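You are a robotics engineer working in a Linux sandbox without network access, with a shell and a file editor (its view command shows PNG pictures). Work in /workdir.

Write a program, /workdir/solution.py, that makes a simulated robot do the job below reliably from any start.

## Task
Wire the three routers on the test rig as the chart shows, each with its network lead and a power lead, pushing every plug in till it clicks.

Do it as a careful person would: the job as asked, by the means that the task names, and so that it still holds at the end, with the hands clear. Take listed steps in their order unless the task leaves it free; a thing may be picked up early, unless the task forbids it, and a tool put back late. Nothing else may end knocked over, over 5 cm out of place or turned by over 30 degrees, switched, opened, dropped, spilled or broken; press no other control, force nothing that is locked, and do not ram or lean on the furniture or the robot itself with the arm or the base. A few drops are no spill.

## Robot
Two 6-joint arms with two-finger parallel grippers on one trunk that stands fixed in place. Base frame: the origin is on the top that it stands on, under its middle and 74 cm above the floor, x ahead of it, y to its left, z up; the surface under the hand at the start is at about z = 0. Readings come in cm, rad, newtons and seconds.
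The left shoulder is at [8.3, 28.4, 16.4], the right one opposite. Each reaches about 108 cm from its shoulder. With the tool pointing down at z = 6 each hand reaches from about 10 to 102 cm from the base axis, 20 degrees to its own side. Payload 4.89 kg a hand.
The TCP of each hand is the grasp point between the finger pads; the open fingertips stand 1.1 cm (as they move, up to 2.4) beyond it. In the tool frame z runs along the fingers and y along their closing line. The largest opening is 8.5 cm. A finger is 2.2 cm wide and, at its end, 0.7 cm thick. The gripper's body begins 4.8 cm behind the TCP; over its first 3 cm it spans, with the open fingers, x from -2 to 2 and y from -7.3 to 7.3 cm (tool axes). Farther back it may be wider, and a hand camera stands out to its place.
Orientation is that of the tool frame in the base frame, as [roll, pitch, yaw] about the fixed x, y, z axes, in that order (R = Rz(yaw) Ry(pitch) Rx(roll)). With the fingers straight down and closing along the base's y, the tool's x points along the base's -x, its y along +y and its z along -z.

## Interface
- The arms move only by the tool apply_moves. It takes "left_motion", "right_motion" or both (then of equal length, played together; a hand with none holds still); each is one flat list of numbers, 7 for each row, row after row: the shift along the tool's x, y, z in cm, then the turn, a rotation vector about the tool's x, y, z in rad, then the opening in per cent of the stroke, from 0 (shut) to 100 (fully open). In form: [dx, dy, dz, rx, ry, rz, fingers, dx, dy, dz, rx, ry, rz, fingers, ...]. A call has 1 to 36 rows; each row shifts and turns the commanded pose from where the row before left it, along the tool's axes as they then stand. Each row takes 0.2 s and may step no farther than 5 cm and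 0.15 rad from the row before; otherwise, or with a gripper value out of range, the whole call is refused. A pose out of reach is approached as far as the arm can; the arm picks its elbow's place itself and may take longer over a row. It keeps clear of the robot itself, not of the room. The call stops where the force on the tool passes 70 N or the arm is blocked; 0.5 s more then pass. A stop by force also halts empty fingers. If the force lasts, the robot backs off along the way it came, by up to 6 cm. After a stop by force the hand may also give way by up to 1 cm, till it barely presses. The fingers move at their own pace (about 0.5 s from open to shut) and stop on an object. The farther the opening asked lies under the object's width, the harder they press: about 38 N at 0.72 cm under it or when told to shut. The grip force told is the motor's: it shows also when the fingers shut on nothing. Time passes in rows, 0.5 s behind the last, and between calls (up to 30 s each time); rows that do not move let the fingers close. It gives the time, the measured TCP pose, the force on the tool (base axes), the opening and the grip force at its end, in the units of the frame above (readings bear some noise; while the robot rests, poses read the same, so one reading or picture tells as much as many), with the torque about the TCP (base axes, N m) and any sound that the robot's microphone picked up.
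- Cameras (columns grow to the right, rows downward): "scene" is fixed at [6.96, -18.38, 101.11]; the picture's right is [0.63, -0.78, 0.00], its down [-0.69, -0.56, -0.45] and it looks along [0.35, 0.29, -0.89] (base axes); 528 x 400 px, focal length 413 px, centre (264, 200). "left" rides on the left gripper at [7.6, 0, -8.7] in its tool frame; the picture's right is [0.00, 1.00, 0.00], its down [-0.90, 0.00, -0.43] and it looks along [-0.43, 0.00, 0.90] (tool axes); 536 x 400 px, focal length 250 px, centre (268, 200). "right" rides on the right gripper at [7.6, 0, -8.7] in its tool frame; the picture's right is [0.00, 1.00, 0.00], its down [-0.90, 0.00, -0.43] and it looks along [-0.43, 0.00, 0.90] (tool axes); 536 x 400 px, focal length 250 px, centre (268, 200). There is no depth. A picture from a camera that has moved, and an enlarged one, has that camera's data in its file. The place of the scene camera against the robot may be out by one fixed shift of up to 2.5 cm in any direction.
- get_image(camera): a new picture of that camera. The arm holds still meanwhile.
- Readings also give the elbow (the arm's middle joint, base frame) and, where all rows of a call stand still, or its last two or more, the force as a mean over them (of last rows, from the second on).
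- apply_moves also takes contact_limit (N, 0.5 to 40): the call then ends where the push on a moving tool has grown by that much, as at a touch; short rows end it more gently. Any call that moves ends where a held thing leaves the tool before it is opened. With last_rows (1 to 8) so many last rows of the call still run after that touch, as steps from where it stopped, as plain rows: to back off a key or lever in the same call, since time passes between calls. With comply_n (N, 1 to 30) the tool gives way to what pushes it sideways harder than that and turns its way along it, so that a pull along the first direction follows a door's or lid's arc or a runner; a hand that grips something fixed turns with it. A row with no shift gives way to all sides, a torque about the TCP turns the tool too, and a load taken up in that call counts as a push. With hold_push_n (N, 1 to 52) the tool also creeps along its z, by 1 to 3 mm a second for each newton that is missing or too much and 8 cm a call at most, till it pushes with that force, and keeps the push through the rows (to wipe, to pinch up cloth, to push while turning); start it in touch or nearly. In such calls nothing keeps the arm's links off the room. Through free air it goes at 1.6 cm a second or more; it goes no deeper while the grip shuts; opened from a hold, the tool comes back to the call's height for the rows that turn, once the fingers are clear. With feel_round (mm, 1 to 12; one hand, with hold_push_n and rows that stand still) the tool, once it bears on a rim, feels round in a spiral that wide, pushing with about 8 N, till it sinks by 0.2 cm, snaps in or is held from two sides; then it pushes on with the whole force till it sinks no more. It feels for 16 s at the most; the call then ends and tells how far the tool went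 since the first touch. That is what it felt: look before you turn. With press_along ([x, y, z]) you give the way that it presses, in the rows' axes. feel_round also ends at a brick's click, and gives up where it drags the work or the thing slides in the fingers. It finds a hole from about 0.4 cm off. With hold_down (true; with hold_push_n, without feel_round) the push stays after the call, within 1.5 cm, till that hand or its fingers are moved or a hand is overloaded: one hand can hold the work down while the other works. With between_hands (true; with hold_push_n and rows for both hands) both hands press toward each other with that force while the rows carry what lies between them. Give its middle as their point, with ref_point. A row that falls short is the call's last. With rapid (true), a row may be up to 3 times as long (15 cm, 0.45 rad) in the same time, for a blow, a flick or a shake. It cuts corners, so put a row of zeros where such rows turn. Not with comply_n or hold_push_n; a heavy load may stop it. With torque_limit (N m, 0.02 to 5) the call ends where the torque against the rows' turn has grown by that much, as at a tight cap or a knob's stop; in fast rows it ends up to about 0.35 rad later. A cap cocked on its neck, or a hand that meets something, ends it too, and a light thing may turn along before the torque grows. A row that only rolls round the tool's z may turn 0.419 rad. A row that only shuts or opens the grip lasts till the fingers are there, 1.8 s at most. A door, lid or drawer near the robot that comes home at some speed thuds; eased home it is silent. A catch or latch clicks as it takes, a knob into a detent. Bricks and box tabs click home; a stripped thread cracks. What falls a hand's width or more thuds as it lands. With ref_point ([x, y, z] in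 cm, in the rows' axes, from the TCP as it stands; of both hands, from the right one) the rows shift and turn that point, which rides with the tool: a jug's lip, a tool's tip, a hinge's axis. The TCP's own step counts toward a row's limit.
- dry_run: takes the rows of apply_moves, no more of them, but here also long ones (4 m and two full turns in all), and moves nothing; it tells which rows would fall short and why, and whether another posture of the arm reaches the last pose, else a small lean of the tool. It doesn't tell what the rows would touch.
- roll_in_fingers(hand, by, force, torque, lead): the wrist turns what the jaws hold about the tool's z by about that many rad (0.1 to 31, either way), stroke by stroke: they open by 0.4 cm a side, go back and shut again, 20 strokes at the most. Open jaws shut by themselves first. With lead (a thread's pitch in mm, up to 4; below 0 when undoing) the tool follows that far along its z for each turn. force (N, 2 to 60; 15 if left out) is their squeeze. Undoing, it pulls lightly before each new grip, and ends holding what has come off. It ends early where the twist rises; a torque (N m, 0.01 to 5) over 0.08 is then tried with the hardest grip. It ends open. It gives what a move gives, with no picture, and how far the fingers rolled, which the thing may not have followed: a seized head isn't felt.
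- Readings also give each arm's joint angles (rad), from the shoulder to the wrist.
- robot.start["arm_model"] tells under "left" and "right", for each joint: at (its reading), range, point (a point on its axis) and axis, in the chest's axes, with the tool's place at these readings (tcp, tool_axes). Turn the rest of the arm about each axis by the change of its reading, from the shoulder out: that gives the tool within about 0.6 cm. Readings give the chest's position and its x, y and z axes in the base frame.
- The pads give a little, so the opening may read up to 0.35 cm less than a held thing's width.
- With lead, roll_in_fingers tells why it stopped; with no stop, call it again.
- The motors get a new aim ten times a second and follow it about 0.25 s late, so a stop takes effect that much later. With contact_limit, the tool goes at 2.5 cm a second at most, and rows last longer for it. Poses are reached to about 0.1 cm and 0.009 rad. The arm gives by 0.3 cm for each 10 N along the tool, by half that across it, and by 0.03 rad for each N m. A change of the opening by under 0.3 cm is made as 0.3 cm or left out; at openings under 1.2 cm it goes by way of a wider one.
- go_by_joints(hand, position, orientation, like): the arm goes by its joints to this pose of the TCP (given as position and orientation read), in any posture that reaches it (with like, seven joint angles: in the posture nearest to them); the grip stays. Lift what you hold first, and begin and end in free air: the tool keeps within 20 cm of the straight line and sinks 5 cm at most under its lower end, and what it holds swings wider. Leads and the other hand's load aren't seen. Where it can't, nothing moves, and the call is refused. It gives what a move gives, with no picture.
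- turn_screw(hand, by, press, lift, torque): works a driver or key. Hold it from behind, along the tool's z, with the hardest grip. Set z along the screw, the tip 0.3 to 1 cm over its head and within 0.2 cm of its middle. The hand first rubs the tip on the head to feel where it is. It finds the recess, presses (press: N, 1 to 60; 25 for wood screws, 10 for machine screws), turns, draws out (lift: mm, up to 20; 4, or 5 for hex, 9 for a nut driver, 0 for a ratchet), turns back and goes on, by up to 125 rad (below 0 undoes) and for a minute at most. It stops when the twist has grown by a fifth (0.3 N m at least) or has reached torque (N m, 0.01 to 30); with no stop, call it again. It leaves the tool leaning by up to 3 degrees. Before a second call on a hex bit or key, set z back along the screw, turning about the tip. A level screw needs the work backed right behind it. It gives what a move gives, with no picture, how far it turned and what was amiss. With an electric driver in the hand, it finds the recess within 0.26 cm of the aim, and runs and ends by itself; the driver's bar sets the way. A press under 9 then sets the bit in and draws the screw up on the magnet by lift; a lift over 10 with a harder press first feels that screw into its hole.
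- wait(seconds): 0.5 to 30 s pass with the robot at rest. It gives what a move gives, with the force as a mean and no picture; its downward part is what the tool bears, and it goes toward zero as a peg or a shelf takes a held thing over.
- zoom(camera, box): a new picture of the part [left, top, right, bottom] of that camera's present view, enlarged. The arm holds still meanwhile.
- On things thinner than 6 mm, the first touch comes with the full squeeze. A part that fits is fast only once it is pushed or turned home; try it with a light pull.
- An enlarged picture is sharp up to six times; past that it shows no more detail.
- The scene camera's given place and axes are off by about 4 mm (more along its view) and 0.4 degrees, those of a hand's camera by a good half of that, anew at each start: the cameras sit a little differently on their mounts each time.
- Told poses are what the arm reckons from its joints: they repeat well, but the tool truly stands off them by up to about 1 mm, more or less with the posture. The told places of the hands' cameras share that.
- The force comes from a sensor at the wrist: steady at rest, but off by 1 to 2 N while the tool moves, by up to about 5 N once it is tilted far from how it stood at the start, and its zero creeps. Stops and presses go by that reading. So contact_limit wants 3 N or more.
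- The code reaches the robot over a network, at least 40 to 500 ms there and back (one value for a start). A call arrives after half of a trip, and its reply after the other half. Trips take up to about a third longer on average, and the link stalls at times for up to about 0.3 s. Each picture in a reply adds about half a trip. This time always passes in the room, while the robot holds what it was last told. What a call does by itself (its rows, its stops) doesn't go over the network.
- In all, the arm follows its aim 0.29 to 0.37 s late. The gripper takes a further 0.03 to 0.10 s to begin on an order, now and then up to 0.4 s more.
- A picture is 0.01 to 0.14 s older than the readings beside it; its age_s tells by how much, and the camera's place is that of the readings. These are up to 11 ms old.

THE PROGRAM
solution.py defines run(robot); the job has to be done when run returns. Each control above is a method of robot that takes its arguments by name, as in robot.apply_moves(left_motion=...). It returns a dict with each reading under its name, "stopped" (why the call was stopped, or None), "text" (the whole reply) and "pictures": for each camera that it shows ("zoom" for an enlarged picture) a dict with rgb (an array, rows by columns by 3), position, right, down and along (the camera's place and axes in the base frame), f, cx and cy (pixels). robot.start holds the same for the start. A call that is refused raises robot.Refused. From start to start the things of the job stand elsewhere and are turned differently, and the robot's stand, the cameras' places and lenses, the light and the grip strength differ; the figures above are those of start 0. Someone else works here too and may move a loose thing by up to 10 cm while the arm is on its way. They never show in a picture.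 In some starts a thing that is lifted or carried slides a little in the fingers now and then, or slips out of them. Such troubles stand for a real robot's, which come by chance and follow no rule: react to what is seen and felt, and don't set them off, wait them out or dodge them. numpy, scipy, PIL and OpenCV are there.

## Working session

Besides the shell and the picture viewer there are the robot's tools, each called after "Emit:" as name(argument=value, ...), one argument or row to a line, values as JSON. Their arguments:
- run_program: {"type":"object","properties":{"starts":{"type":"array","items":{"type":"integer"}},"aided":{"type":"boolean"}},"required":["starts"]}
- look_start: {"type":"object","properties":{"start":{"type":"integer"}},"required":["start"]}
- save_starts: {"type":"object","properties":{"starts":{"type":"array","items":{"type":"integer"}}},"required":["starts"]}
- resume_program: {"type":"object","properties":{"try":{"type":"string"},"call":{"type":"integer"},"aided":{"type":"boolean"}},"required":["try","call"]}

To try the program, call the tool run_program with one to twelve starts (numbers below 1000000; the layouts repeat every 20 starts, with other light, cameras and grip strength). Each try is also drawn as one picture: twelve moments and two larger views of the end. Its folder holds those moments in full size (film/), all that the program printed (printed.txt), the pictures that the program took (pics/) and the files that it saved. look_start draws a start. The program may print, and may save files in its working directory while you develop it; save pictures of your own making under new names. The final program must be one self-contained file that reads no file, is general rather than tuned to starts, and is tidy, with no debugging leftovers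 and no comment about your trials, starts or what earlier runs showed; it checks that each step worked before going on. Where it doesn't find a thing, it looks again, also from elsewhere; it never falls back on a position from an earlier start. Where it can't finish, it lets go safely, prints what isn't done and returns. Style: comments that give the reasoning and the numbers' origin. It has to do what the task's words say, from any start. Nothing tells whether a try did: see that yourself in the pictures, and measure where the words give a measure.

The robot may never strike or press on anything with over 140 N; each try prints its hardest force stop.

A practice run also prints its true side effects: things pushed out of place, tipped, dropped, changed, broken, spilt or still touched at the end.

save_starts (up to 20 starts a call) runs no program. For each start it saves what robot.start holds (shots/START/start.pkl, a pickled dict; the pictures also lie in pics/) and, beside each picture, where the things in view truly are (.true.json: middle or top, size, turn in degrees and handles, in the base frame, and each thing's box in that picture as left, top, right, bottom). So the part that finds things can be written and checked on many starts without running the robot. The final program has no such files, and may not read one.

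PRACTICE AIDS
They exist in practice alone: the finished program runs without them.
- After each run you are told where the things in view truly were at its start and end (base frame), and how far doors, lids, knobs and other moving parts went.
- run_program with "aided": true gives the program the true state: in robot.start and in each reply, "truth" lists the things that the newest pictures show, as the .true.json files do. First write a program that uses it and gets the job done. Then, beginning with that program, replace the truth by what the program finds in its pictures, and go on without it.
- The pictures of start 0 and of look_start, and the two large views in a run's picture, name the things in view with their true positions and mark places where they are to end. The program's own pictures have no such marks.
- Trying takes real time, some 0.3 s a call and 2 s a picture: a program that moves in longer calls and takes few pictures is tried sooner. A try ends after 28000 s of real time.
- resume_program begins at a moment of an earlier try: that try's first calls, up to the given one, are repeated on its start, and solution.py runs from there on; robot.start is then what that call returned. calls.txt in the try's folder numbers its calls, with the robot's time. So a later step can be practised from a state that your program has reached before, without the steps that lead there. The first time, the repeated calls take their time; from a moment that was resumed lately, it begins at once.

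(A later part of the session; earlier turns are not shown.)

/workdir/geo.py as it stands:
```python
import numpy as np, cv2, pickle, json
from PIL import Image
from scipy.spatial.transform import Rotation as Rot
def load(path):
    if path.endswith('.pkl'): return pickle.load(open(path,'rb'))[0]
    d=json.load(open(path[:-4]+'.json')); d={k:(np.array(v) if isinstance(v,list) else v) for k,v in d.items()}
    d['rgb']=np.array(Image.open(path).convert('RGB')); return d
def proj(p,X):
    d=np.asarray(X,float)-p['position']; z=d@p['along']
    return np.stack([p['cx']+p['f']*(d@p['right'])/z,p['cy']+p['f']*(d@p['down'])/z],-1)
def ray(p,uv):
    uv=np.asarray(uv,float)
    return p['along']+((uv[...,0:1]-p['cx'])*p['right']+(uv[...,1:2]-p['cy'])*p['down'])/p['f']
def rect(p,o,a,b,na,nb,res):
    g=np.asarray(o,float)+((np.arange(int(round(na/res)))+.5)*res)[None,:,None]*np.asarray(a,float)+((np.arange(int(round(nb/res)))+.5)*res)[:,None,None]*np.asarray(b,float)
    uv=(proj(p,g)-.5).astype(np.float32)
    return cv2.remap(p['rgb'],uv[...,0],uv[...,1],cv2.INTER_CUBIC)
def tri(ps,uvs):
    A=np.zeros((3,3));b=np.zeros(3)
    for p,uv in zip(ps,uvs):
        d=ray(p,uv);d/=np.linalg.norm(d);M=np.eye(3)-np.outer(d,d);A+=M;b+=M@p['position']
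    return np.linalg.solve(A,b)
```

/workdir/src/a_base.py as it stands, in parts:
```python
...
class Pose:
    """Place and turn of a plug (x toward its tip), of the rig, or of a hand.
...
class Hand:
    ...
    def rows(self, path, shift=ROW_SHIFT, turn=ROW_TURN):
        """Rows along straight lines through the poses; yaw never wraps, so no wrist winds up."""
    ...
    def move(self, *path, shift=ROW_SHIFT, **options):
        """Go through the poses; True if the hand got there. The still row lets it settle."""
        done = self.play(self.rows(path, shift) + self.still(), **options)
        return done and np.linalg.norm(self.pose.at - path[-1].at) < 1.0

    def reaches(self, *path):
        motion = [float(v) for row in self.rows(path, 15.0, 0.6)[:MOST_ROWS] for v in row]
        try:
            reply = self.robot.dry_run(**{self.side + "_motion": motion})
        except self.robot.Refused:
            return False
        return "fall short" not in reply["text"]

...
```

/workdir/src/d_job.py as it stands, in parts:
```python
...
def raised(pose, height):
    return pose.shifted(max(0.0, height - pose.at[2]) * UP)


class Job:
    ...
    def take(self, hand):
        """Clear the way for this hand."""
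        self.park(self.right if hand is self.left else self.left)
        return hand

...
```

```bash
cd /workdir && cat src/d_job.py; cat build.sh; cat dev.py; ls . runs src view | head -150
```

```text
# ---------------------------------------------------------------- the job
# Leads nearest the boxes go first, so that no plug has to come out from under a finished loop.
ORDER = ["white WAN", "switch 1", "switch 2", "switch 3", "black WAN", "cream WAN",
         "white 12V", "supply A", "supply B", "cream 12V", "supply C", "black 12V"]
ATTEMPTS = 10
TRAVEL_HEIGHT = 16.0    # of the TCP with empty fingers; the boxes are 8.2 high
CARRY_HEIGHT = 9.0      # of a held plug: above the plugs that are in, and their cords
GRIP_BEHIND = 0.45      # behind the body's middle, so the fingers stay off the box at the end
GRIP_DEPTH = 0.75       # only the fingers' thin ends fit between the plugs in the switch
TOUCH, SNAG = 4.0, 9.0  # the moving force sensor is off by 2 N; the rig slides at about 21 N


class Unfinished(Exception):
    """The job cannot go on."""


@dataclass(eq=False)
class End:
    """One end of a lead, named by the socket it is meant for."""
    socket: str
    colour: str
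    cord: float
    other: "End" = None
    seen: Pose = None       # where its plug lay when last seen
    found: bool = False     # did it show in the latest survey?
    stirred: bool = False   # has its lead been handled since then?
    plugged: bool = False


def grip_on(plug, lean):
    """The hand's pose that holds this plug."""
    tips = plug * Pose(np.array([-GRIP_BEHIND, 0.0, PLUG_HEIGHT / 2 - GRIP_DEPTH]), 0.0, lean)
    return Pose(tips.world(FINGER_TIP * UP), plug.yaw, tips.pitch)


def raised(pose, height):
    return pose.shifted(max(0.0, height - pose.at[2]) * UP)


class Job:
    def __init__(self, robot):
        self.robot = robot
        self.left, self.right = self.hands = Hand(robot, "left"), Hand(robot, "right")
        self.rig = self.plan = None
        self.ends = {}
        for colour, cord, *sockets in CHART:
            first, second = (End(socket, colour, cord) for socket in sockets)
            first.other, second.other = second, first
            self.ends.update({first.socket: first, second.socket: second})

    # ------------------------------------------------------------ getting ready
    def park(self, hand):
        """High and out on its own side, where the other arm has the whole rig to itself."""
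        place = Pose(np.array([36.0, hand.sign * 45.0, 37.0]))
        if np.linalg.norm(hand.pose.at - place.at) > 2.0:
            hand.move(raised(hand.pose, TRAVEL_HEIGHT), place)

    def take(self, hand):
        """Clear the way for this hand."""
        self.park(self.right if hand is self.left else self.left)
        return hand

    def find_rig(self):
        views = []
        for hand, x, y in ((self.left, 31, 8), (self.right, 31, -14), (self.left, 38, 28),
                           (self.right, 38, -32), (self.left, 22, 0), (self.right, 45, -5)):
            self.take(hand).move(Pose(np.array([x, y, 26.0]), 0.0, 0.45))
            views.append(hand.look())
            self.rig, routers = rough_rig(views)
            if routers == 3 or (routers == 2 and len(views) >= 4):
                return
        raise Unfinished("the rig was not found")

    def calibrate(self, hand):
        """Find how the camera really sits on the hand, from the sockets seen from six sides."""
        self.take(hand)
        for along in (4.0 + 4.0 * hand.sign, 14.0, -4.0):
            views = []
            for yaw, lean, back, above in ((0, 0.65, 10, 9), (0.75, 0.3, 8, 8), (0, 0, 3, 8),
                                           (-0.75, 0.3, 8, 8), (0, 0.35, 9, 9), (0, 0, 9, 7.5)):
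                at = np.array([0, along, SOCKET_HEIGHT + above]) - back * heading(yaw)
                hand.move(self.rig * Pose(at, yaw, lean))
                views.append(hand.look())
            rig = self.rig
            for names, reach in ((NETWORK_SOCKETS, 1.2), (NETWORK_SOCKETS, 0.6), (SOCKETS, 0.3)):
                rig, mount, agreeing = fit_rig(views, rig, names, reach, hand.mount)
            log(hand.side, agreeing, rig.at, np.degrees(rig.yaw), mount[:3], mount[3:] * 1000)
            if agreeing >= 28:
                self.rig, hand.mount = rig, mount
                return
        raise Unfinished("the sockets could not be made out")

    # ------------------------------------------------------------ keeping track of the plugs
    def survey(self, variant):
        """Map the board, each hand looking down on its half; variants look from elsewhere."""
        back, aside, height = ((8, 19, 28), (12, 27, 30), (5, 15, 24))[variant % 3]
        views = []
        for hand in self.hands:
            hand.opening = STROKE
            hand.move(raised(hand.pose, TRAVEL_HEIGHT),
                      self.rig * Pose(np.array([-back, hand.sign * aside, height]), 0.0, -0.25))
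            views.append(hand.look())
        fixtures = [seated_pose(self.rig, end.socket).world(corners((-1.6, 1.6), 1.0, 0.9))
                    for end in self.ends.values() if end.plugged]
        fixtures += [hand.base + np.vstack([ring(z, 10.5, 10.5) for z in (0, 15)])[:, ::-1]
                     for hand in self.hands]
        self.plan = Plan(views, self.rig, fixtures)
        for colour in COLOURS:
            self.identify([end for end in self.ends.values()
                           if end.colour == colour and not end.plugged])

    def joined(self, colour, cord, plugs):
        """Which of these plugs does a cord lead to which?"""
        links = np.zeros((len(plugs), len(plugs)), bool)
        for i, plug in enumerate(plugs):
            path, _ = self.plan.trace(colour, plug, cord + 1.5)
            for j, other in enumerate(plugs):
                last = other.local(path[-8:])
                arrives = np.hypot(last[:, 0] + RELIEF_END + 1, last[:, 1]).min() < 0.8
                if i != j and arrives and last[-1, 0] > last[0, 0] + 3:
                    links[i, j] = links[j, i] = True
        return links

    def identify(self, ends):
        """Share the plugs that show among the loose ends of one colour, in the likeliest way."""
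        if not ends:
            return
        found = self.plan.plugs(ends[0].colour)[:len(ends) + 1]
        plugs = [pose for _, pose in found]
        slots = max(len(found) + 1, len(ends))      # those past the plugs stand for "not seen"
        cost = np.full((len(ends), slots), 3.0)
        for (k, end), (j, (score, plug)) in itertools.product(enumerate(ends), enumerate(found)):
            cost[k, j] = 4 * (1.2 - score)
            if end.seen is None:    # like leads are named in the order in which they lie
                cost[k, j] += 0.002 * k * self.rig.local(plug.at)[0]
            else:
                moved = (np.log1p(np.linalg.norm(plug.at - end.seen.at) / 1.5)
                         + 0.5 * abs(wrapped(plug.yaw - end.seen.yaw)))
                cost[k, j] += (0.3 if end.stirred else 0.8) * moved
            if end.other.plugged and (np.linalg.norm(plug.at - socket_at(self.rig, end.other.socket))
                                      > end.cord + 7):
                cost[k, j] += 10
        choices = np.array(list(itertools.permutations(range(slots), len(ends))))
        totals = cost[np.arange(len(ends)), choices].sum(axis=1)
        if len(ends) > 2 or (len(ends) == 2 and ends[0].other is not ends[1]):
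            links = np.zeros((slots, slots))
            links[:len(plugs), :len(plugs)] = self.joined(ends[0].colour, ends[0].cord, plugs)
            for a, b in itertools.combinations(range(len(ends)), 2):
                totals += (-3 if ends[a].other is ends[b] else 3) * links[choices[:, a], choices[:, b]]
        for end, j in zip(ends, choices[totals.argmin()]):
            end.found = j < len(plugs)
            if end.found:
                end.seen, end.stirred = plugs[j], False
        for end in ends:    # the plug farther left goes to the socket farther left
            other = end.other
            if end.found and other in ends and other.found and (
                    (SOCKETS[end.socket] - SOCKETS[other.socket])
                    * (self.rig.local(end.seen.at) - self.rig.local(other.seen.at))[1] < 0):
                end.seen, other.seen = other.seen, end.seen

    # ------------------------------------------------------------ moving a plug
    def before_socket(self, end, held, gap, aside=0.0, above=0.0):
        """The hand's pose that sets the held plug's tip this far before its socket."""
        at = np.array([-gap - kind_of(end.colour).tip, SOCKETS[end.socket] + aside,
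                       SOCKET_HEIGHT + above])
        return self.rig * Pose(at) * held.inverse()

    @staticmethod
    def way(start, goal):
        """Up, over and down; forward first, as an arm cannot pass close by its own base."""
        height = CARRY_HEIGHT + FINGER_TIP
        start, over = raised(start, height), raised(goal, height)
        at = np.array([max(start.at[0], over.at[0]), 0.7 * start.at[1] + 0.3 * over.at[1], height])
        middle = Pose(at, (start.yaw + over.yaw) / 2, (start.pitch + over.pitch) / 2)
        return [start, middle, over, goal]

    def hands_by_nearness(self, y):
        return self.hands if y > 0 else self.hands[::-1]

    def grips(self, plug, leans):
        """Ways to hold a plug; leaning takes the wrist out from the arm's base."""
        yaws = [plug.yaw] + [plug.yaw - 2 * np.pi * np.sign(plug.yaw)] * int(abs(plug.yaw) > 2.0)
        return [(Pose(plug.at, yaw, plug.pitch), lean) for lean in leans for yaw in yaws]

    def choose(self, end):
        """A hand and grip that reach from the plug right into its socket, if there are any."""
        for hand in self.hands_by_nearness(end.seen.at[1] + socket_at(self.rig, end.socket)[1]):
            self.take(hand)
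            for plug, lean in self.grips(end.seen, (0.0, 0.15, 0.3, 0.45)):
                grip = grip_on(plug, lean)
                held = grip.inverse() * plug
                if hand.reaches(raised(grip, TRAVEL_HEIGHT), grip,
                                *self.way(grip, self.before_socket(end, held, CHECK_GAP)),
                                self.before_socket(end, held, -2.0)):
                    return hand, plug, lean
        return None

    def pick(self, hand, end, plug, lean):
        """Look closely, then grip. Returns the plug's pose in the hand, or why there is none."""
        kind = kind_of(end.colour)
        hover = grip_on(plug, lean).shifted(7.0 * UP)
        side = plug.axes[:, 1] * np.sign(plug.axes[:, 1] @ (plug.at - hand.base))
        hand.opening = kind.width + 1.1
        silhouettes = []
        for path in ([raised(hover.shifted(9.0 * side), TRAVEL_HEIGHT)], [hover]):
            hand.move(raised(hand.pose, path[0].at[2]), *path)
            silhouettes.insert(0, Silhouette(hand.look(plug.at, 2.5), self.rig, end.colour, plug))
        closer, score = lying_pose(silhouettes, plug)
        backward, other_score = lying_pose(silhouettes, Pose(plug.at, plug.yaw + np.pi))
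        shares = [s.share(closer) for s in silhouettes]
        log("close", end.socket, hand.side, lean, plug.at, plug.yaw, "->", closer.at, closer.yaw,
            closer.pitch, "score", score, other_score, shares)
        if other_score > score + 0.3 or min(shares) < 0.6:
            return "unclear"
        end.seen = closer
        end.stirred = end.other.stirred = True
        grip = grip_on(closer, lean)
        hand.move(grip.shifted(2.5 * UP))
        if hand.move(grip.shifted(0.5 * UP), shift=0.5, contact_limit=TOUCH):
            hand.move(grip, shift=0.25, contact_limit=TOUCH)
        log("down", hand.pose.at - grip.at, hand.force, hand.stopped)
        if hand.pose.at[2] < grip.at[2] + 0.25:
            hand.open_to(0.0)
            log("grip", hand.width, hand.force)
            if abs(hand.width - kind.width) < 0.15:
                held = hand.pose.inverse() * closer
                return Pose(held.at * [1, 0, 1], 0.0, held.pitch)
        self.let_go(hand, max(hand.width, kind.width) + 0.6)
        return "obstructed"

    def let_go(self, hand, opening):
        hand.open_to(opening)
        hand.move(raised(hand.pose, TRAVEL_HEIGHT - 4))

    @staticmethod
    def holds(hand, end):
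        return abs(hand.width - kind_of(end.colour).width) < 0.2

    def lay_down(self, hand, end, held, spot):
        """Set the held plug on the board; it is let go only once it is down."""
        goal = spot * held.inverse()
        if hand.move(*self.way(hand.pose, goal.shifted(0.8 * UP)), contact_limit=SNAG):
            hand.move(goal.shifted(-0.3 * UP), shift=0.2, contact_limit=TOUCH)
        elif self.holds(hand, end):
            hand.move(Pose(np.r_[hand.pose.at[:2], goal.at[2]], hand.pose.yaw, hand.pose.pitch),
                      contact_limit=TOUCH)
        end.seen = hand.pose * held
        self.let_go(hand, kind_of(end.colour).width + 1.0)

    # ------------------------------------------------------------ plugging in
    def measure_held(self, hand, end, held, tip_ahead=None):
        near = hand.pose * held
        silhouette = Silhouette(hand.look(near.at, 3.0), self.rig, end.colour, near, dimmest=0.8)
        seen = held_pose(silhouette, held, tip_ahead)
        log("held", held.at, held.pitch, "->", seen.at - held.at, seen.pitch - held.pitch,
            silhouette.share(hand.pose * seen))
        return seen

    def find_socket(self, hand, name):
        """Correct the rig's place by this socket, seen just beyond the held plug."""
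        view = hand.look(socket_at(self.rig, name), 3.5)
        for reach in (0.4, 0.8):
            pixel = socket_pixel(view, self.rig, name, reach)
            if pixel is not None:
                ray = view.axes @ np.r_[(pixel - view.centre) / view.f, 1.0]
                socket = view.at + ray * (SOCKET_HEIGHT - view.at[2]) / ray[2]
                log("socket", socket - socket_at(self.rig, name))
                self.rig = self.rig.shifted(socket - socket_at(self.rig, name))
                return True
        log("socket not seen")
        return False

    def depth(self, hand, end, held):
        """How far the held plug's tip is beyond the front of the box."""
        return self.rig.local((hand.pose * held).world([kind_of(end.colour).tip, 0, 0]))[0]

    def nudge(self, hand, forward):
        return hand.play(hand.rows([hand.pose.shifted(forward * self.rig.axes[:, 0])]))

    def insert(self, hand, end, held):
        kind = kind_of(end.colour)
        if not hand.move(*self.way(hand.pose, self.before_socket(end, held, CHECK_GAP)),
                         contact_limit=SNAG) or not self.holds(hand, end):
            log("carry ended", hand.stopped, hand.width, hand.force, hand.pose.at)
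            return False
        held = self.measure_held(hand, end, held)
        hand.move(self.before_socket(end, held, 2.0), contact_limit=TOUCH)
        self.find_socket(hand, end.socket)
        home = kind.tip - BODY_HALF_LENGTH
        for aside, above in ((0, 0), (0, 0.22), (0, -0.22), (0.22, 0), (-0.22, 0)):
            for gap in (1.1, 0.5):
                hand.move(self.before_socket(end, held, gap, aside, above), contact_limit=TOUCH)
            hand.snapped = False
            hand.move(self.before_socket(end, held, -home, aside, above), shift=0.1,
                      contact_limit=11.0)
            log("entry", aside, above, self.depth(hand, end, held), hand.force,
                self.rig.local((hand.pose * held).world([kind.tip, 0, 0])) - [0, SOCKETS[end.socket], SOCKET_HEIGHT], hand.width)
            if not self.holds(hand, end):
                return False
            if self.depth(hand, end, held) > 0.3:
                break
        else:
            return False
        for _ in range(16):
            push = -hand.force @ self.rig.axes[:, 0]
            if hand.snapped or push > 23:
                break
            self.nudge(hand, 0.25 if push < 8 else 0.1)
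            log("  push", self.depth(hand, end, held), hand.force, hand.snapped)
        if not hand.snapped:
            hand.move(self.before_socket(end, held, 2.0), shift=0.3)
            return False
        self.nudge(hand, 0.04 * (hand.force @ self.rig.axes[:, 0]))
        log("  eased", self.depth(hand, end, held), hand.force)
        self.let_go(hand, kind.width + (0.4 if "switch" in end.socket else 0.7))
        return True

    def connect(self, end):
        for attempt in range(ATTEMPTS):
            self.survey(attempt)
            log("survey", {e.socket: (*self.rig.local(e.seen.at)[:2].round(1).tolist(), round(np.degrees(e.seen.yaw))) if e.found else None for e in self.ends.values() if not e.plugged})
            if not end.found:
                continue
            choice = self.choose(end)
            if choice is None:
                log("no way to", end.socket)
                return
            hand, plug, lean = choice
            held = self.pick(hand, end, plug, lean)
            if isinstance(held, str):
                log(held)
                if attempt >= 1:
                    return
                continue
            end.plugged = self.insert(hand, end, held)
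            if end.plugged:
                log("PLUGGED", end.socket)
                return
            if self.holds(hand, end):
                hand.move(self.before_socket(end, held, CHECK_GAP), contact_limit=SNAG)
                self.lay_down(hand, end, held, self.rig * Pose(np.array([-8.0, SOCKETS[end.socket], LYING_HEIGHT])))
            if attempt >= 2:
                return


CHECK_GAP = 4.3


def log(*things):
    def short(t):
        if isinstance(t, (float, np.floating)):
            return f"{t:.2f}"
        if isinstance(t, np.ndarray) or (isinstance(t, list) and t and isinstance(t[0], float)):
            return "[" + " ".join(f"{v:.2f}" for v in t) + "]"
        return str(t)
    print(*map(short, things))


def run(robot):
    job = Job(robot)
    for hand in job.hands:
        hand.move(raised(hand.pose, 37.0))
    job.park(job.left)
    job.find_rig()
    for hand in job.hands[::-1]:
        job.calibrate(hand)
    for name in ORDER:
        job.connect(job.ends[name])
    job.survey(0)
    for hand in job.hands:
        job.park(hand)
    print("not done:", [name for name, end in job.ends.items() if not end.plugged])
cd /workdir; cat src/[a-y]_*.py > solution.py; if [ -n "$1" ]; then cat src/z_$1.py >> solution.py; fi; python -m py_compile solution.py
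import sys, glob, json, numpy as np, cv2, pickle
from PIL import Image
import geo
def load_src(parts=None):
    g={}
    src=''.join(open(f).read() for f in sorted(glob.glob('/workdir/src/[a-y]_*.py')))
    import types
    m=types.ModuleType('sol'); sys.modules['sol']=m
    exec(compile(src,'solution','exec'),m.__dict__)
    return m
S=load_src()
def view(path,mount=None,opening=8.5):
    p=geo.load(path)
    # hand pose from the told camera
    C=np.column_stack([p['right'],p['down'],p['along']])
    Ct=np.column_stack([[0,1,0],[-.9028,0,-.43],[-.43,0,.9028]])
    T=C@Ct.T; at=p['position']-T@[7.55,0,-8.69]
    u,_,vt=np.linalg.svd(T); T=u@vt
    return S.View(p,S.Pose.of(at,T@S.DOWN),opening,np.zeros(6) if mount is None else np.array(mount))
def save(name,im):
    im=np.asarray(im)
    if im.dtype!=np.uint8: im=np.clip(im*(255 if im.max()<=1.5 else 1),0,255).astype(np.uint8)
    Image.fromarray(im).save('/workdir/view/'+name+'.png')
def tile(ims,cols):
    ims=[np.dstack([i]*3) if i.ndim==2 else i for i in ims]
    H=max(i.shape[0] for i in ims);W=max(i.shape[1] for i in ims)
    ims=[np.pad(i,((0,H-i.shape[0]+2),(0,W-i.shape[1]+2),(0,0))) for i in ims]
    while len(ims)%cols: ims.append(np.zeros_like(ims[0]))
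    return np.vstack([np.hstack(ims[i:i+cols]) for i in range(0,len(ims),cols)])
np.set_printoptions(precision=2,suppress=True,linewidth=170)
def overlay(sil,pose,col=(255,0,255),base=None):
    im=np.clip(sil.view.rgb*1.3,0,255).astype(np.uint8).copy() if base is None else base
    for part in (sil.kind.body,sil.kind.relief,sil.kind.nose):
        cv2.polylines(im,[S.outline(sil.view,pose.world(part))],True,col,1,cv2.LINE_AA,4)
    return im
def smap(sil):
    return np.dstack([np.clip(128+127*sil.plastic,0,255)]*3).astype(np.uint8).copy()
def crop(im,sil,pose,r=130):
    u,v=sil.view.project(pose.at).astype(int); im=np.pad(im,((r+200,r+200),(r+200,r+200),(0,0)))
    return im[v+200:v+200+2*r,u+200+r//3:u+200+2*r-r//3][::-1,::-1]
.:
__pycache__
ba0.pkl
ba0.py
build.sh
dev.py
geo.py
lib0.py
mont.py
pics
pk.py
runs
sheet.py
shots
solution.py
src
start0
t1.py
t2.py
t3.py
t4.py
view

runs:
002_start1
003_start0
004_start0
005_start0
006_start0
007_start0
008_start0
009_start0
010_start0
011_start0
012_start0
013_start0
014_start13
015_start1
015_start13
015_start18
015_start3
015_start6
015_start8
016_start0
016_start1
016_start13
016_start18
017_start18

src:
a_base.py
b_leads.py
d_job.py

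view:
a.png
b.png
c.png
sheet_left0.png
sheet_left1.png
sheet_right0.png
sheet_right1.png
sheet_scene0.png
sheet_scene1.png
```

View /workdir/start0/pics/000_scene.png

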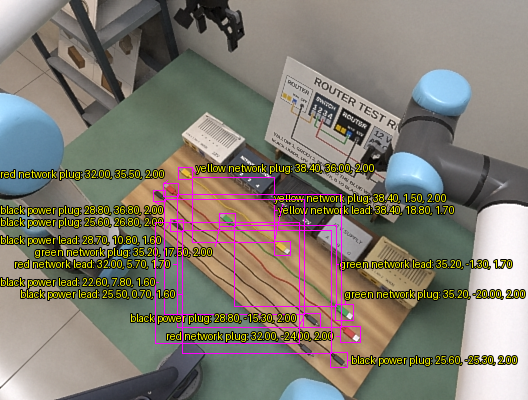

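```bash
cd /workdir && ls runs/017_start18 runs/017_start18/film; ls runs/017_start18/pics | head -20; ls runs/017_start18/pics | wc -l; grep -E "survey|PLUGGED|obstr|no way|close" runs/017_start18/printed.txt | cut -c1-420
```

```text
runs/017_start18:
calls.txt
film
film.png
pics
printed.txt
solution.py

runs/017_start18/film:
00_0s.png
01_42s.png
02_68s.png
03_108s.png
04_166s.png
05_233s.png
06_294s.png
07_406s.png
08_562s.png
09_747s.png
10_831s.png
11_946s.png
000_left.json
000_left.png
000_right.json
000_right.png
000_scene.json
000_scene.png
008_left.json
008_left.png
012_right.json
012_right.png
014_right.json
014_right.png
017_right.json
017_right.png
019_right.json
019_right.png
022_right.json
022_right.png
024_right.json
024_right.png
208
survey {'white WAN': (-6.6, 30.0, 90), 'switch 1': (-6.5, -3.9, -90), 'switch 2': (-9.8, 11.5, 90), 'black WAN': (-9.6, -25.7, -90), 'switch 3': (-13.0, 29.6, 90), 'cream WAN': (-12.9, -29.8, -90), 'white 12V': (-16.1, 30.9, 90), 'supply A': (-16.1, -21.2, -90), 'black 12V': (-19.4, 21.0, 90), 'supply B': (-19.2, -31.2, -90), 'supply C': (-22.4, 28.1, 90), 'cream 12V': (-22.2, -24.2, -90)}
close white WAN left 0.00 [37.76 36.35 2.00] 1.57 -> [37.76 36.35 2.00] 1.58 -0.01 score 11.51 6.15 [0.99 0.99]
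PLUGGED white WAN
survey {'switch 1': (-8.2, 3.2, -65), 'switch 2': (-9.8, 11.4, 90), 'black WAN': (-9.7, -25.8, -90), 'switch 3': (-13.0, 29.6, 90), 'cream WAN': (-12.9, -29.8, -90), 'white 12V': (-16.1, 30.9, 90), 'supply A': (-16.1, -21.2, -90), 'black 12V': (-19.4, 21.0, 90), 'supply B': (-19.2, -31.2, -90), 'supply C': (-22.4, 28.1, 90), 'cream 12V': (-22.2, -24.2, -90)}
close switch 1 left 0.00 [36.22 9.51 2.00] -1.13 -> [36.23 9.26 2.08] -1.13 -0.04 score 11.08 6.11 [0.99 0.97]
PLUGGED switch 1
survey {'switch 2': (-9.8, 11.4, 90), 'black WAN': (-9.7, -25.8, -90), 'switch 3': (-12.9, 29.6, 95), 'cream WAN': (-12.9, -29.8, -90), 'white 12V': (-16.1, 30.9, 90), 'supply A': (-16.1, -21.2, -90), 'black 12V': (-19.4, 21.0, 90), 'supply B': (-19.2, -31.3, -90), 'supply C': (-22.4, 28.0, 90), 'cream 12V': (-22.2, -24.2, -90)}
close switch 2 left 0.00 [34.55 17.78 2.00] 1.57 -> [34.61 17.86 2.03] 1.57 -0.03 score 11.09 5.87 [0.97 0.96]
PLUGGED switch 2
survey {'black WAN': (-11.4, -13.9, -75), 'switch 3': (-13.1, 29.8, 95), 'cream WAN': (-12.9, -29.8, -90), 'white 12V': (-16.3, 31.1, 90), 'supply A': (-16.1, -21.2, -90), 'black 12V': (-19.4, 21.0, 90), 'supply B': (-19.3, -31.1, -90), 'supply C': (-22.4, 28.1, 90), 'cream 12V': (-22.2, -24.2, -90)}
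close switch 3 left 0.00 [31.30 36.05 2.00] 1.66 -> [31.36 35.87 1.95] 1.58 -0.01 score 7.65 2.29 [0.81 0.80]
obstructed
survey {'black WAN': (-11.5, -13.7, -75), 'switch 3': (-12.9, 29.8, 90), 'cream WAN': (-12.9, -29.7, -90), 'white 12V': (-16.3, 31.1, 90), 'supply A': (-16.1, -21.2, -90), 'black 12V': (-19.4, 21.0, 90), 'supply B': (-19.2, -31.3, -90), 'supply C': (-22.4, 28.1, 90), 'cream 12V': (-22.2, -24.2, -90)}
close switch 3 left 0.00 [31.45 36.05 2.00] 1.57 -> [31.41 35.81 2.10] 1.57 0.00 score 7.76 2.38 [0.81 0.80]
obstructed
survey {'black WAN': (-11.4, -13.9, -75), 'switch 3': (-12.9, 29.6, 90), 'cream WAN': (-12.9, -29.8, -90), 'white 12V': (-16.1, 30.9, 90), 'supply A': (-16.1, -21.2, -90), 'black 12V': (-19.4, 21.0, 90), 'supply B': (-19.2, -31.3, -90), 'supply C': (-22.4, 28.1, 90), 'cream 12V': (-22.2, -24.2, -90)}
close black WAN right 0.00 [32.91 -7.60 2.00] -1.31 -> [32.90 -7.70 1.97] -1.32 0.03 score 10.84 6.01 [0.97 0.98]
PLUGGED black WAN
survey {'switch 3': (-13.1, 29.5, 95), 'cream WAN': (-12.8, -29.6, -90), 'white 12V': (-16.1, 31.1, 90), 'supply A': (-16.1, -21.2, -90), 'black 12V': (-19.4, 21.0, 90), 'supply B': (-19.2, -31.3, -90), 'supply C': (-22.4, 28.2, 90), 'cream 12V': (-22.2, -24.1, -90)}
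close cream WAN right 0.00 [31.52 -23.40 2.00] -1.57 -> [31.45 -23.40 1.96] -1.61 0.01 score 11.11 6.16 [0.99 0.99]
PLUGGED cream WAN
survey {'switch 3': (-12.9, 22.2, 85), 'white 12V': (-16.3, 31.2, 90), 'supply A': (-16.1, -21.2, -90), 'black 12V': (-19.4, 21.2, 90), 'supply B': (-19.3, -31.1, -90), 'supply C': (-22.6, 28.1, 90), 'cream 12V': (-22.2, -24.2, -90)}
close white 12V left 0.30 [28.20 37.51 2.00] 1.57 -> [28.22 36.88 1.97] 1.57 0.19 score 9.63 8.52 [0.97 0.98]
survey {'switch 3': (-12.8, 21.9, 85), 'white 12V': (-8.0, 27.2, 20), 'supply A': (-16.1, -19.4, -90), 'black 12V': (-19.4, 21.0, 90), 'supply B': (-19.2, -31.3, -90), 'supply C': (-22.4, 28.1, 90), 'cream 12V': (-22.2, -24.2, -90)}
close white 12V left 0.00 [36.41 33.51 2.00] 0.35 -> [36.29 33.42 2.23] 0.32 0.00 score 8.89 8.15 [0.98 0.99]
PLUGGED white 12V
survey {'switch 3': (-12.6, 22.1, 85), 'supply A': (-16.1, -19.3, -90), 'black 12V': (-19.4, 21.0, 90), 'supply B': (-19.2, -31.3, -90), 'supply C': (-22.4, 28.1, 90), 'cream 12V': (-22.2, -24.2, -90)}
close supply A right 0.00 [28.23 -12.97 2.00] -1.57 -> [28.25 -12.97 2.00] -1.56 0.01 score 8.89 8.05 [0.98 1.00]
PLUGGED supply A
survey {'switch 3': (-12.6, 22.1, 85), 'black 12V': (-19.4, 21.0, 90), 'supply B': (-19.2, -31.3, -90), 'supply C': (-22.4, 28.1, 90), 'cream 12V': (-22.2, -24.2, -90)}
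close supply B right 0.00 [25.08 -25.03 2.00] -1.57 -> [25.02 -24.94 1.96] -1.57 0.01 score 8.91 7.98 [0.99 0.99]
PLUGGED supply B
survey {'switch 3': (-12.6, 22.1, 85), 'black 12V': (-19.4, 20.0, 90), 'supply C': (-22.4, 28.1, 90), 'cream 12V': (-22.2, -24.2, -90)}
close cream 12V right 0.00 [22.09 -17.96 2.00] -1.57 -> [22.08 -17.95 2.02] -1.54 0.02 score 8.74 7.81 [0.97 0.99]
PLUGGED cream 12V
survey {'switch 3': (-12.6, 22.1, 85), 'black 12V': (-19.4, 20.0, 90), 'supply C': (-21.1, 9.5, 100)}
close supply C left 0.00 [23.35 15.76 2.00] 1.75 -> [23.36 15.27 1.96] 1.82 0.05 score 9.39 8.90 [0.99 0.98]
survey {'switch 3': (-12.6, 21.9, 85), 'black 12V': (-19.4, 20.0, 90), 'supply C': (-7.4, -18.7, -5)}
close supply C right 0.00 [37.03 -12.40 2.00] -0.09 -> [36.97 -12.41 1.99] -0.02 0.00 score 8.78 7.56 [1.00 0.98]
PLUGGED supply C
survey {'switch 3': (-12.6, 22.1, 85), 'black 12V': (-19.4, 19.8, 90)}
close black 12V left 0.00 [24.99 26.12 2.00] 1.57 -> [24.99 26.16 1.85] 1.55 0.01 score 8.86 7.84 [0.99 0.99]
PLUGGED black 12V
```

```bash
cd /workdir && python - <<'E'
from PIL import Image
im=Image.open('runs/017_start18/film/11_946s.png'); print(im.size)
im=Image.open('runs/017_start18/film.png'); print(im.size)
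E
ls runs/017_start18/pics | tail -8; python - <<'E'
import json,glob
for s in range(20):
    f=sorted(glob.glob(f'/workdir/shots/{s}/pics/*scene.true.json'))
    if not f: continue
    d=json.load(open(f[0]))
    if s==0: print(json.dumps(d)[:1500])
E
```

```text
(640, 400)
(1280, 1000)
496_zoom.json
496_zoom.png
498_zoom.json
498_zoom.png
511_left.json
511_left.png
513_right.json
513_right.png
{"time_s": 0.0, "things": [{"name": "yellow network lead", "centre": [38.4, 18.8, 1.7], "corners": [[38.4, 33.8, 2.0], [38.4, 3.7, 2.0], [38.4, 3.7, 2.0], [38.4, 33.8, 2.0]], "top_z": 2.0, "box": [192, 177, 274, 242]}, {"name": "yellow network plug", "centre": [38.4, 36.0, 2.0], "size": [1.5, 1.2, 4.9], "yaw": 0.0, "tilt": 90, "foot_top_z": [1.4, 2.6], "box": [178, 167, 192, 179]}, {"name": "yellow network plug", "centre": [38.4, 1.5, 2.0], "size": [1.5, 1.2, 4.9], "yaw": -180.0, "tilt": 90, "foot_top_z": [1.4, 2.6], "box": [274, 241, 290, 255]}, {"name": "green network lead", "centre": [35.2, -1.3, 1.7], "corners": [[35.2, 15.3, 2.0], [35.2, -17.8, 2.0], [35.2, -17.8, 2.0], [35.2, 15.3, 2.0]], "top_z": 2.0, "box": [234, 225, 336, 306]}, {"name": "green network plug", "centre": [35.2, 17.5, 2.0], "size": [1.5, 1.2, 4.9], "yaw": 0.0, "tilt": 90, "foot_top_z": [1.4, 2.6], "box": [219, 213, 235, 226]}, {"name": "green network plug", "centre": [35.2, -20.0, 2.0], "size": [1.5, 1.2, 4.9], "yaw": -180.0, "tilt": 90, "foot_top_z": [1.4, 2.6], "box": [335, 304, 353, 320]}, {"name": "red network lead", "centre": [32.0, 5.7, 1.7], "corners": [[32.0, 33.3, 2.0], [32.0, -21.8, 2.0], [32.0, -21.8, 2.0], [32.0, 33.3, 2.0]], "top_z": 2.0, "box": [177, 194, 341, 327]}, {"name": "red network plug", "centre": [32.0, 35.5, 2.0], "size": [1.5, 1.2, 4.9], "yaw": 0.0, "tilt": 90, "foot_top_z": [1.4,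 2.6], "box": [163, 183, 178, 196]}, {"name": "red network plug", "centre": [32.0, -24.0, 2.0], "siz
```

View /workdir/runs/017_start18/film.png

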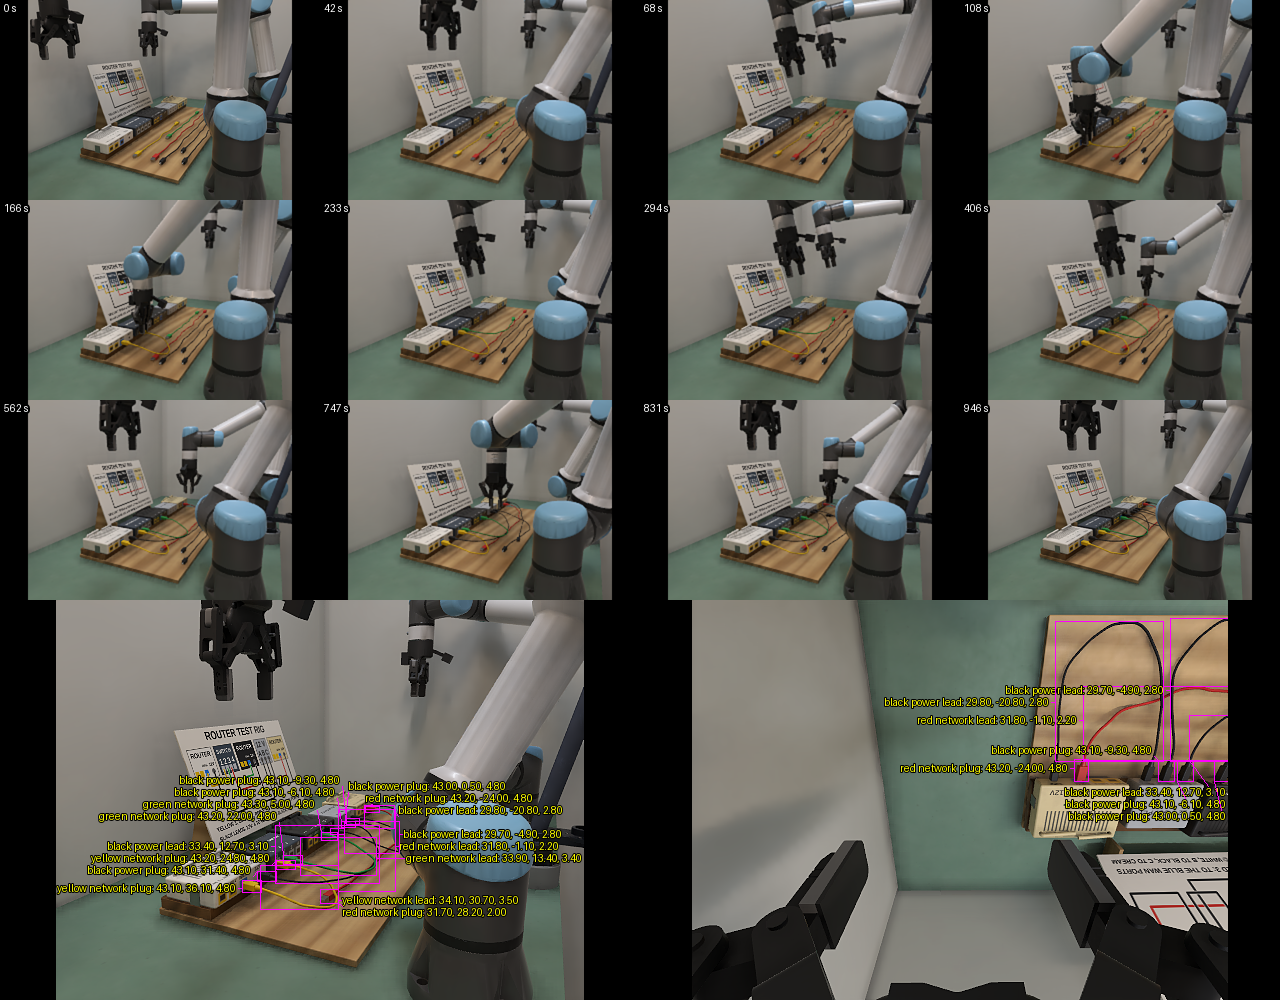

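```bash
cd /workdir && python - <<'E'
import json,glob,pickle,numpy as np
for s in range(20):
    f=sorted(glob.glob(f'/workdir/shots/{s}/pics/*scene.true.json'))
    if not f: continue
    d=json.load(open(f[0]))
    st=pickle.load(open(f'shots/{s}/start.pkl','rb'))
    pl=[(t['name'].split()[0][0],*t['centre'][:2]) for t in d['things'] if 'plug' in t['name']]
    y=[p for p in pl if p[0]=='y']
    yl=max(y,key=lambda p:p[2]) if y else None
    b=st['arm_model']['left']['point'][0]
    print(s, 'rig', None if yl is None else (round(yl[1]+6.6,1), round(yl[2]-30.2,1)), np.round(st['chest position'],1), np.round(b,1), [t['name'] for t in d['things'] if 'plug' not in t['name'] and 'lead' not in t['name']])
st=pickle.load(open(f'shots/0/start.pkl','rb'))
for side in ('left','right'):
    m=st['arm_model'][side]
    for k,v in m.items(): print(side,k,np.round(v,3).tolist())
print(st['text'][:3000])
E
grep -n "dry_run" -A3 runs/017_start18/calls.txt | head -30
```

```text
0 rig (45.0, 5.8) [ 0.  -0.  16.4] [ 6. 42.  0.] []
1 rig (40.4, -3.0) [-0.  -0.  16.4] [ 6. 42.  0.] []
2 rig (40.0, -4.2) [ 0.  -0.  16.4] [ 6. 42.  0.] []
3 rig (39.0, -3.4) [-0.  -0.  16.4] [ 6. 42.  0.] []
4 rig (40.0, -4.2) [-0.  -0.  16.4] [ 6. 42.  0.] []
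5 rig (39.2, -1.9) [-0.   0.  16.4] [ 6. 42.  0.] []
6 rig (45.0, -14.2) [ 0.   0.  16.4] [ 6. 42.  0.] []
7 rig (45.0, 0.8) [ 0.   0.  16.4] [ 6. 42.  0.] []
8 rig (45.4, -9.0) [-0.   0.  16.4] [ 6. 42.  0.] []
9 rig (44.2, 1.6) [-0.  -0.  16.4] [ 6. 42.  0.] []
10 rig (40.0, -4.2) [ 0.  -0.  16.4] [ 6. 42.  0.] []
11 rig (40.0, -4.2) [-0.  -0.  16.4] [ 6. 42.  0.] []
12 rig (40.0, -4.2) [ 0.   0.  16.4] [ 6. 42.  0.] []
13 rig (39.5, -12.8) [-0.  -0.  16.4] [ 6. 42.  0.] []
14 rig (40.0, -4.2) [-0.  -0.  16.4] [ 6. 42.  0.] []
15 rig (39.5, -3.4) [ 0.   0.  16.4] [ 6. 42.  0.] []
16 rig (40.0, -4.2) [-0.  -0.  16.4] [ 6. 42.  0.] []
17 rig (40.0, -4.2) [ 0.  -0.  16.4] [ 6. 42.  0.] []
18 rig (44.4, 6.2) [ 0.  -0.  16.4] [ 6. 42.  0.] ['wiring chart', 'router test rig']
19 rig (40.0, -4.2) [-0.  -0.  16.4] [ 6. 42.  0.] []
left at [-0.164, 0.019, 0.0, 1.515, 1.534, 1.571, -0.165]
left range [[-2.967, 2.967], [-1.658, 1.955], [0.0, 0.0], [0.035, 2.862], [-1.152, 4.765], [-2.967, 2.967], [-3.054, 3.054]]
left point [[6.0, 42.0, 0.0], [8.26, 28.39, 0.0], [8.26, 28.39, 0.0], [6.91, 41.44, 42.5], [45.56, 47.85, 43.94], [47.63, 35.32, 43.94], [57.5, 36.96, 33.95]]
left axis [[0.0, 0.0, -1.0], [-0.164, 0.986, 0.0], [0.0, 0.0, 0.0], [-0.164, 0.986, 0.0], [0.164, -0.986, 0.0], [0.986, 0.164, 0.0], [-0.0, -0.0, 1.0]]
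38:38 73.1 s dry_run
39-39 77.7 s apply_moves
40-40 78.1 s zoom
41-41 80.4 s apply_moves
--
66:66 128.4 s dry_run
67-67 132.2 s apply_moves
68-68 132.5 s zoom
69-69 134.9 s apply_moves
--
94:94 186.2 s dry_run
95-95 190.8 s apply_moves
96-96 191.1 s zoom
97-97 193.4 s apply_moves
--
122:122 242.4 s dry_run
123-123 247.1 s apply_moves
124-124 247.4 s zoom
125-125 249.8 s apply_moves
--
136:136 270.4 s dry_run
137-137 275.0 s apply_moves
138-138 275.3 s zoom
139-139 277.6 s apply_moves
--
150:150 298.7 s dry_run
151-151 302.9 s apply_moves
152-152 303.2 s zoom
153-153 305.6 s apply_moves
--Traceback (most recent call last):
  File "<stdin>", line 15, in <module>
    return _wrapfunc(a, 'round', decimals=decimals, out=out)
    return _wrapit(obj, method, *args, **kwds)
    result = getattr(arr, method)(*args, **kwds)
numpy._core._exceptions._UFuncOutputCastingError: Cannot cast ufunc 'multiply' output from dtype('float64') to dtype('bool') with casting rule 'same_kind'
```

```bash
cd /workdir && grep -vE "^survey" runs/017_start18/printed.txt | cut -c1-200 | sed -n '1,40p;78,175p'
```

```text
right 52 [44.35 6.25 0.00] 0.02 [0.07 -0.01 0.52] [-3.79 3.34 1.23]
left 45 [44.38 6.30 0.00] -0.05 [-0.04 0.18 0.40] [-3.99 1.14 -0.76]
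close white WAN left 0.00 [37.76 36.35 2.00] 1.57 -> [37.76 36.35 2.00] 1.58 -0.01 score 11.51 6.15 [0.99 0.99]
down [0.04 -0.01 0.06] [0.20 0.10 0.20] None
grip 1.48 [0.40 0.10 -0.20]
held [0.45 0.00 -2.31] -0.01 -> [-0.05 0.11 0.00] 0.03 0.97
socket [-0.01 0.01 0.00]
entry 0 0 0.77 [1.00 1.40 -0.80] [0.77 0.04 0.01] 1.48
  push 0.75 [-7.30 1.20 2.60] False
  push 0.81 [-12.90 1.90 4.20] False
  push 0.82 [-14.80 4.60 4.60] False
  push 1.14 [-8.80 3.00 2.20] True
  eased 1.14 [3.70 2.10 -1.00]
PLUGGED white WAN
close switch 1 left 0.00 [36.22 9.51 2.00] -1.13 -> [36.23 9.26 2.08] -1.13 -0.04 score 11.08 6.11 [0.99 0.97]
down [-0.05 -0.04 0.09] [0.10 -0.10 0.00] None
grip 1.52 [0.40 -0.20 0.20]
held [0.46 0.00 -2.26] -0.00 -> [0.05 0.07 -0.01] 0.00 0.99
socket [-0.02 0.02 0.00]
entry 0 0 0.85 [0.30 0.30 0.00] [0.85 -0.02 0.04] 1.48
  push 0.83 [-7.70 0.80 2.00] False
  push 0.88 [-13.40 0.90 3.60] False
  push 0.93 [-15.20 -0.10 4.40] False
  push 1.24 [-8.70 -0.60 1.50] True
  eased 1.25 [-0.20 -0.20 -0.60]
PLUGGED switch 1
close switch 2 left 0.00 [34.55 17.78 2.00] 1.57 -> [34.61 17.86 2.03] 1.57 -0.03 score 11.09 5.87 [0.97 0.96]
down [-0.00 -0.03 0.05] [-0.20 0.30 0.00] None
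grip 1.48 [0.00 0.20 -0.20]
held [0.49 -0.00 -2.29] 0.00 -> [0.00 0.08 0.00] 0.03 0.98
socket [0.03 -0.03 -0.00]
entry 0 0 0.83 [0.10 0.20 0.20] [0.83 0.04 0.00] 1.52
  push 0.81 [-7.30 1.30 2.10] False
  push 0.87 [-13.00 1.30 3.70] False
  push 0.91 [-15.40 0.20 4.00] False
  push 1.26 [-8.20 1.70 3.90] True
  eased 1.26 [2.80 -1.20 -1.90]
PLUGGED switch 2
close switch 3 left 0.00 [31.30 36.05 2.00] 1.66 -> [31.36 35.87 1.95] 1.58 -0.01 score 7.65 2.29 [0.81 0.80]
down [0.09 0.00 0.96] [0.00 -0.10 1.40] stopped in row 6 (left hand): the force on the tool changed by as much as was asked; the commanded pose now lies on the row's line, as far along as the tool got
entry 0 -0.22 0.14 [-1.70 -0.30 0.10] [0.14 0.06 -0.26] 1.24
entry 0.22 0 0.14 [-1.80 -0.20 -0.50] [0.14 0.21 -0.06] 1.24
entry -0.22 0 0.14 [-1.60 -0.10 -0.20] [0.14 -0.24 0.00] 1.24
close white 12V left 0.00 [36.41 33.51 2.00] 0.35 -> [36.29 33.42 2.23] 0.32 0.00 score 8.89 8.15 [0.98 0.99]
down [0.01 -0.01 0.01] [-0.40 0.10 0.00] None
grip 1.20 [-0.30 -0.20 0.20]
held [0.43 0.00 -2.25] -0.00 -> [-0.03 0.05 -0.01] -0.10 0.97
socket [-0.04 0.01 0.00]
entry 0 0 0.26 [0.60 -0.60 -0.70] [0.26 -0.03 0.13] 1.20
entry 0 0.22 0.41 [-0.60 -0.90 -0.80] [0.41 -0.04 0.14] 1.20
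  push 0.39 [-7.40 -0.10 -0.30] False
  push 0.43 [-12.80 0.60 1.70] False
  push 0.48 [-14.70 -0.40 2.40] False
  push 0.50 [-16.00 -0.50 2.50] False
  push 0.87 [-10.20 -0.20 0.10] True
  eased 0.87 [4.80 -1.90 -4.30]
PLUGGED white 12V
close supply A right 0.00 [28.23 -12.97 2.00] -1.57 -> [28.25 -12.97 2.00] -1.56 0.01 score 8.89 8.05 [0.98 1.00]
down [0.03 0.06 -0.02] [-0.90 0.00 -0.20] None
grip 1.20 [-1.00 -0.40 -0.20]
held [0.52 -0.00 -2.22] 0.01 -> [0.06 0.01 0.00] 0.00 0.98
socket [0.01 -0.07 0.00]
entry 0 0 0.38 [0.50 0.90 -1.20] [0.38 -0.03 0.00] 1.20
  push 0.38 [-6.60 0.10 1.80] False
  push 0.47 [-10.60 -3.30 2.90] False
  push 0.50 [-13.20 -1.80 2.80] False
  push 0.57 [-16.00 -2.80 3.90] False
  push 0.60 [-17.20 -2.80 4.20] False
  push 0.99 [-8.30 -3.10 1.70] True
  eased 1.00 [2.90 -2.10 -1.40]
PLUGGED supply A
close supply B right 0.00 [25.08 -25.03 2.00] -1.57 -> [25.02 -24.94 1.96] -1.57 0.01 score 8.91 7.98 [0.99 0.99]
down [-0.03 0.02 0.05] [-0.20 -0.80 -0.40] None
grip 1.20 [-0.60 -0.60 -0.80]
held [0.43 0.00 -2.27] -0.01 -> [0.04 0.01 -0.00] -0.00 0.98
socket [0.01 0.02 -0.00]
entry 0 0 0.48 [-0.70 -0.10 -0.40] [0.48 -0.03 -0.03] 1.20
  push 0.48 [-7.10 -1.30 1.60] False
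  push 0.55 [-13.90 -1.50 2.60] False
  push 0.57 [-14.90 -1.70 2.70] False
  push 0.63 [-16.50 -3.20 3.30] False
  push 0.98 [-10.40 -1.80 1.10] True
  eased 0.99 [3.00 -1.90 -1.40]
PLUGGED supply B
close cream 12V right 0.00 [22.09 -17.96 2.00] -1.57 -> [22.08 -17.95 2.02] -1.54 0.02 score 8.74 7.81 [0.97 0.99]
down [0.03 0.03 -0.02] [-0.60 -0.40 0.30] None
grip 1.20 [-0.60 -0.60 0.00]
held [0.48 -0.00 -2.23] -0.00 -> [-0.04 0.01 0.00] -0.02 0.98
socket [0.03 -0.03 0.00]
entry 0 0 0.35 [0.30 -0.50 -0.60] [0.35 -0.00 0.03] 1.20
  push 0.35 [-8.30 -0.50 4.40] False
  push 0.35 [-8.50 -0.70 4.50] False
  push 0.42 [-11.00 0.60 5.50] False
  push 0.45 [-12.40 0.60 5.70] False
  push 0.52 [-14.50 -0.90 6.40] False
  push 0.53 [-15.60 -1.00 6.60] False
  push 0.94 [-8.60 0.10 4.20] True
  eased 0.94 [1.60 1.30 1.70]
PLUGGED cream 12V
close supply C left 0.00 [23.35 15.76 2.00] 1.75 -> [23.36 15.27 1.96] 1.82 0.05 score 9.39 8.90 [0.99 0.98]
down [0.06 0.00 -0.02] [-0.50 0.20 -0.10] None
grip 1.24 [-1.30 -0.10 1.30]
held [0.46 0.00 -2.27] 0.00 -> [0.71 0.05 0.00] -0.01 0.97
socket [0.06 0.05 0.00]
entry 0 0 0.54 [0.10 -0.30 -0.70] [0.54 -0.03 0.04] 1.20
  push 0.54 [-6.70 1.00 1.10] False
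  push 0.54 [-13.20 1.90 2.90] False
  push 0.55 [-15.80 1.10 2.70] False
  push 0.58 [-18.20 1.60 3.80] False
  push 0.59 [-18.90 1.90 3.90] False
  push 0.61 [-20.90 0.90 4.20] False
  push 0.67 [-24.20 2.00 5.30] False
close supply C right 0.00 [37.03 -12.40 2.00] -0.09 -> [36.97 -12.41 1.99] -0.02 0.00 score 8.78 7.56 [1.00 0.98]
down [0.06 -0.05 -0.00] [-0.20 -0.40 0.00] None
grip 1.20 [-0.50 -1.30 0.70]
held [0.38 0.00 -2.28] 0.00 -> [0.04 0.01 0.00] -0.00 0.98
socket [-0.08 -0.04 0.00]
entry 0 0 0.44 [1.40 -1.10 0.10] [0.44 -0.04 0.01] 1.20
  push 0.42 [-5.70 -3.90 1.70] False
  push 0.52 [-11.40 -4.00 3.10] False
  push 0.56 [-13.20 -2.00 3.10] False
  push 0.60 [-15.40 -3.50 3.90] False
  push 0.62 [-16.30 -3.40 3.90] False
  push 0.97 [-8.60 -2.80 1.70] True
  eased 0.97 [0.90 -3.50 -1.00]
PLUGGED supply C
close black 12V left 0.00 [24.99 26.12 2.00] 1.57 -> [24.99 26.16 1.85] 1.55 0.01 score 8.86 7.84 [0.99 0.99]
down [-0.02 -0.05 -0.06] [0.10 -0.30 -0.10] None
grip 1.20 [0.00 -0.10 -0.30]
held [0.50 -0.00 -2.18] -0.00 -> [0.11 0.07 -0.00] 0.00 0.99
socket [0.07 0.04 -0.00]
entry 0 0 0.53 [-9.20 0.20 -1.00] [0.53 -0.02 -0.13] 1.20
  push 0.58 [-11.50 0.80 -0.60] False
  push 0.60 [-12.30 0.50 -0.20] False
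  push 0.66 [-14.20 -0.90 0.10] False
  push 1.04 [-8.40 -0.90 -1.40] True
  eased 1.05 [2.70 0.40 -4.00]
PLUGGED black 12V
```

```bash
cd /workdir && cat > src/z_reach.py <<'E'


def run(robot):
    job = Job(robot)
    for hand in job.hands:
        hand.move(raised(hand.pose, 37.0))
    for hand in job.hands:
        job.take(hand)
        s = hand.sign
        hand.opening = 2.2
        hand.move(Pose(np.array([33.0, s * 8.0, 20.0])))
        for x in (14, 17, 20, 23, 27, 32, 38, 43):
            out = []
            for yaw, lean in ((0, 0), (1.57, 0), (-1.57, 0), (s * 1.57, 0.15), (s * 1.57, 0.3)):
                lims = []
                for bad in (s * 46.0, -s * 50.0):
                    if lean and bad * s < 0 or (x > 33 and bad * s > 0):
                        continue
                    good = 0.0
                    for _ in range(6):
                        mid = (good + bad) / 2
                        g = Pose(np.array([x, mid, 4.0]), yaw, lean)
                        if hand.reaches(raised(g, 16), g):
                            good = mid
                        else:
                            bad = mid
                    lims.append(round(good, 1))
                out.append(lims)
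            print(hand.side, x, out)
        if s > 0:
            for g in (Pose(np.array([17, 30, 4.0]), 1.57), Pose(np.array([38, -40, 7.0]), 0), Pose(np.array([20, -30, 4.0]), 0)):
                motion = [float(v) for row in hand.rows([raised(g, 16), g], 15.0, 0.6) for v in row]
                print(robot.dry_run(left_motion=motion)["text"][:900])
E
sh build.sh reach
```

```text
(no output)
```

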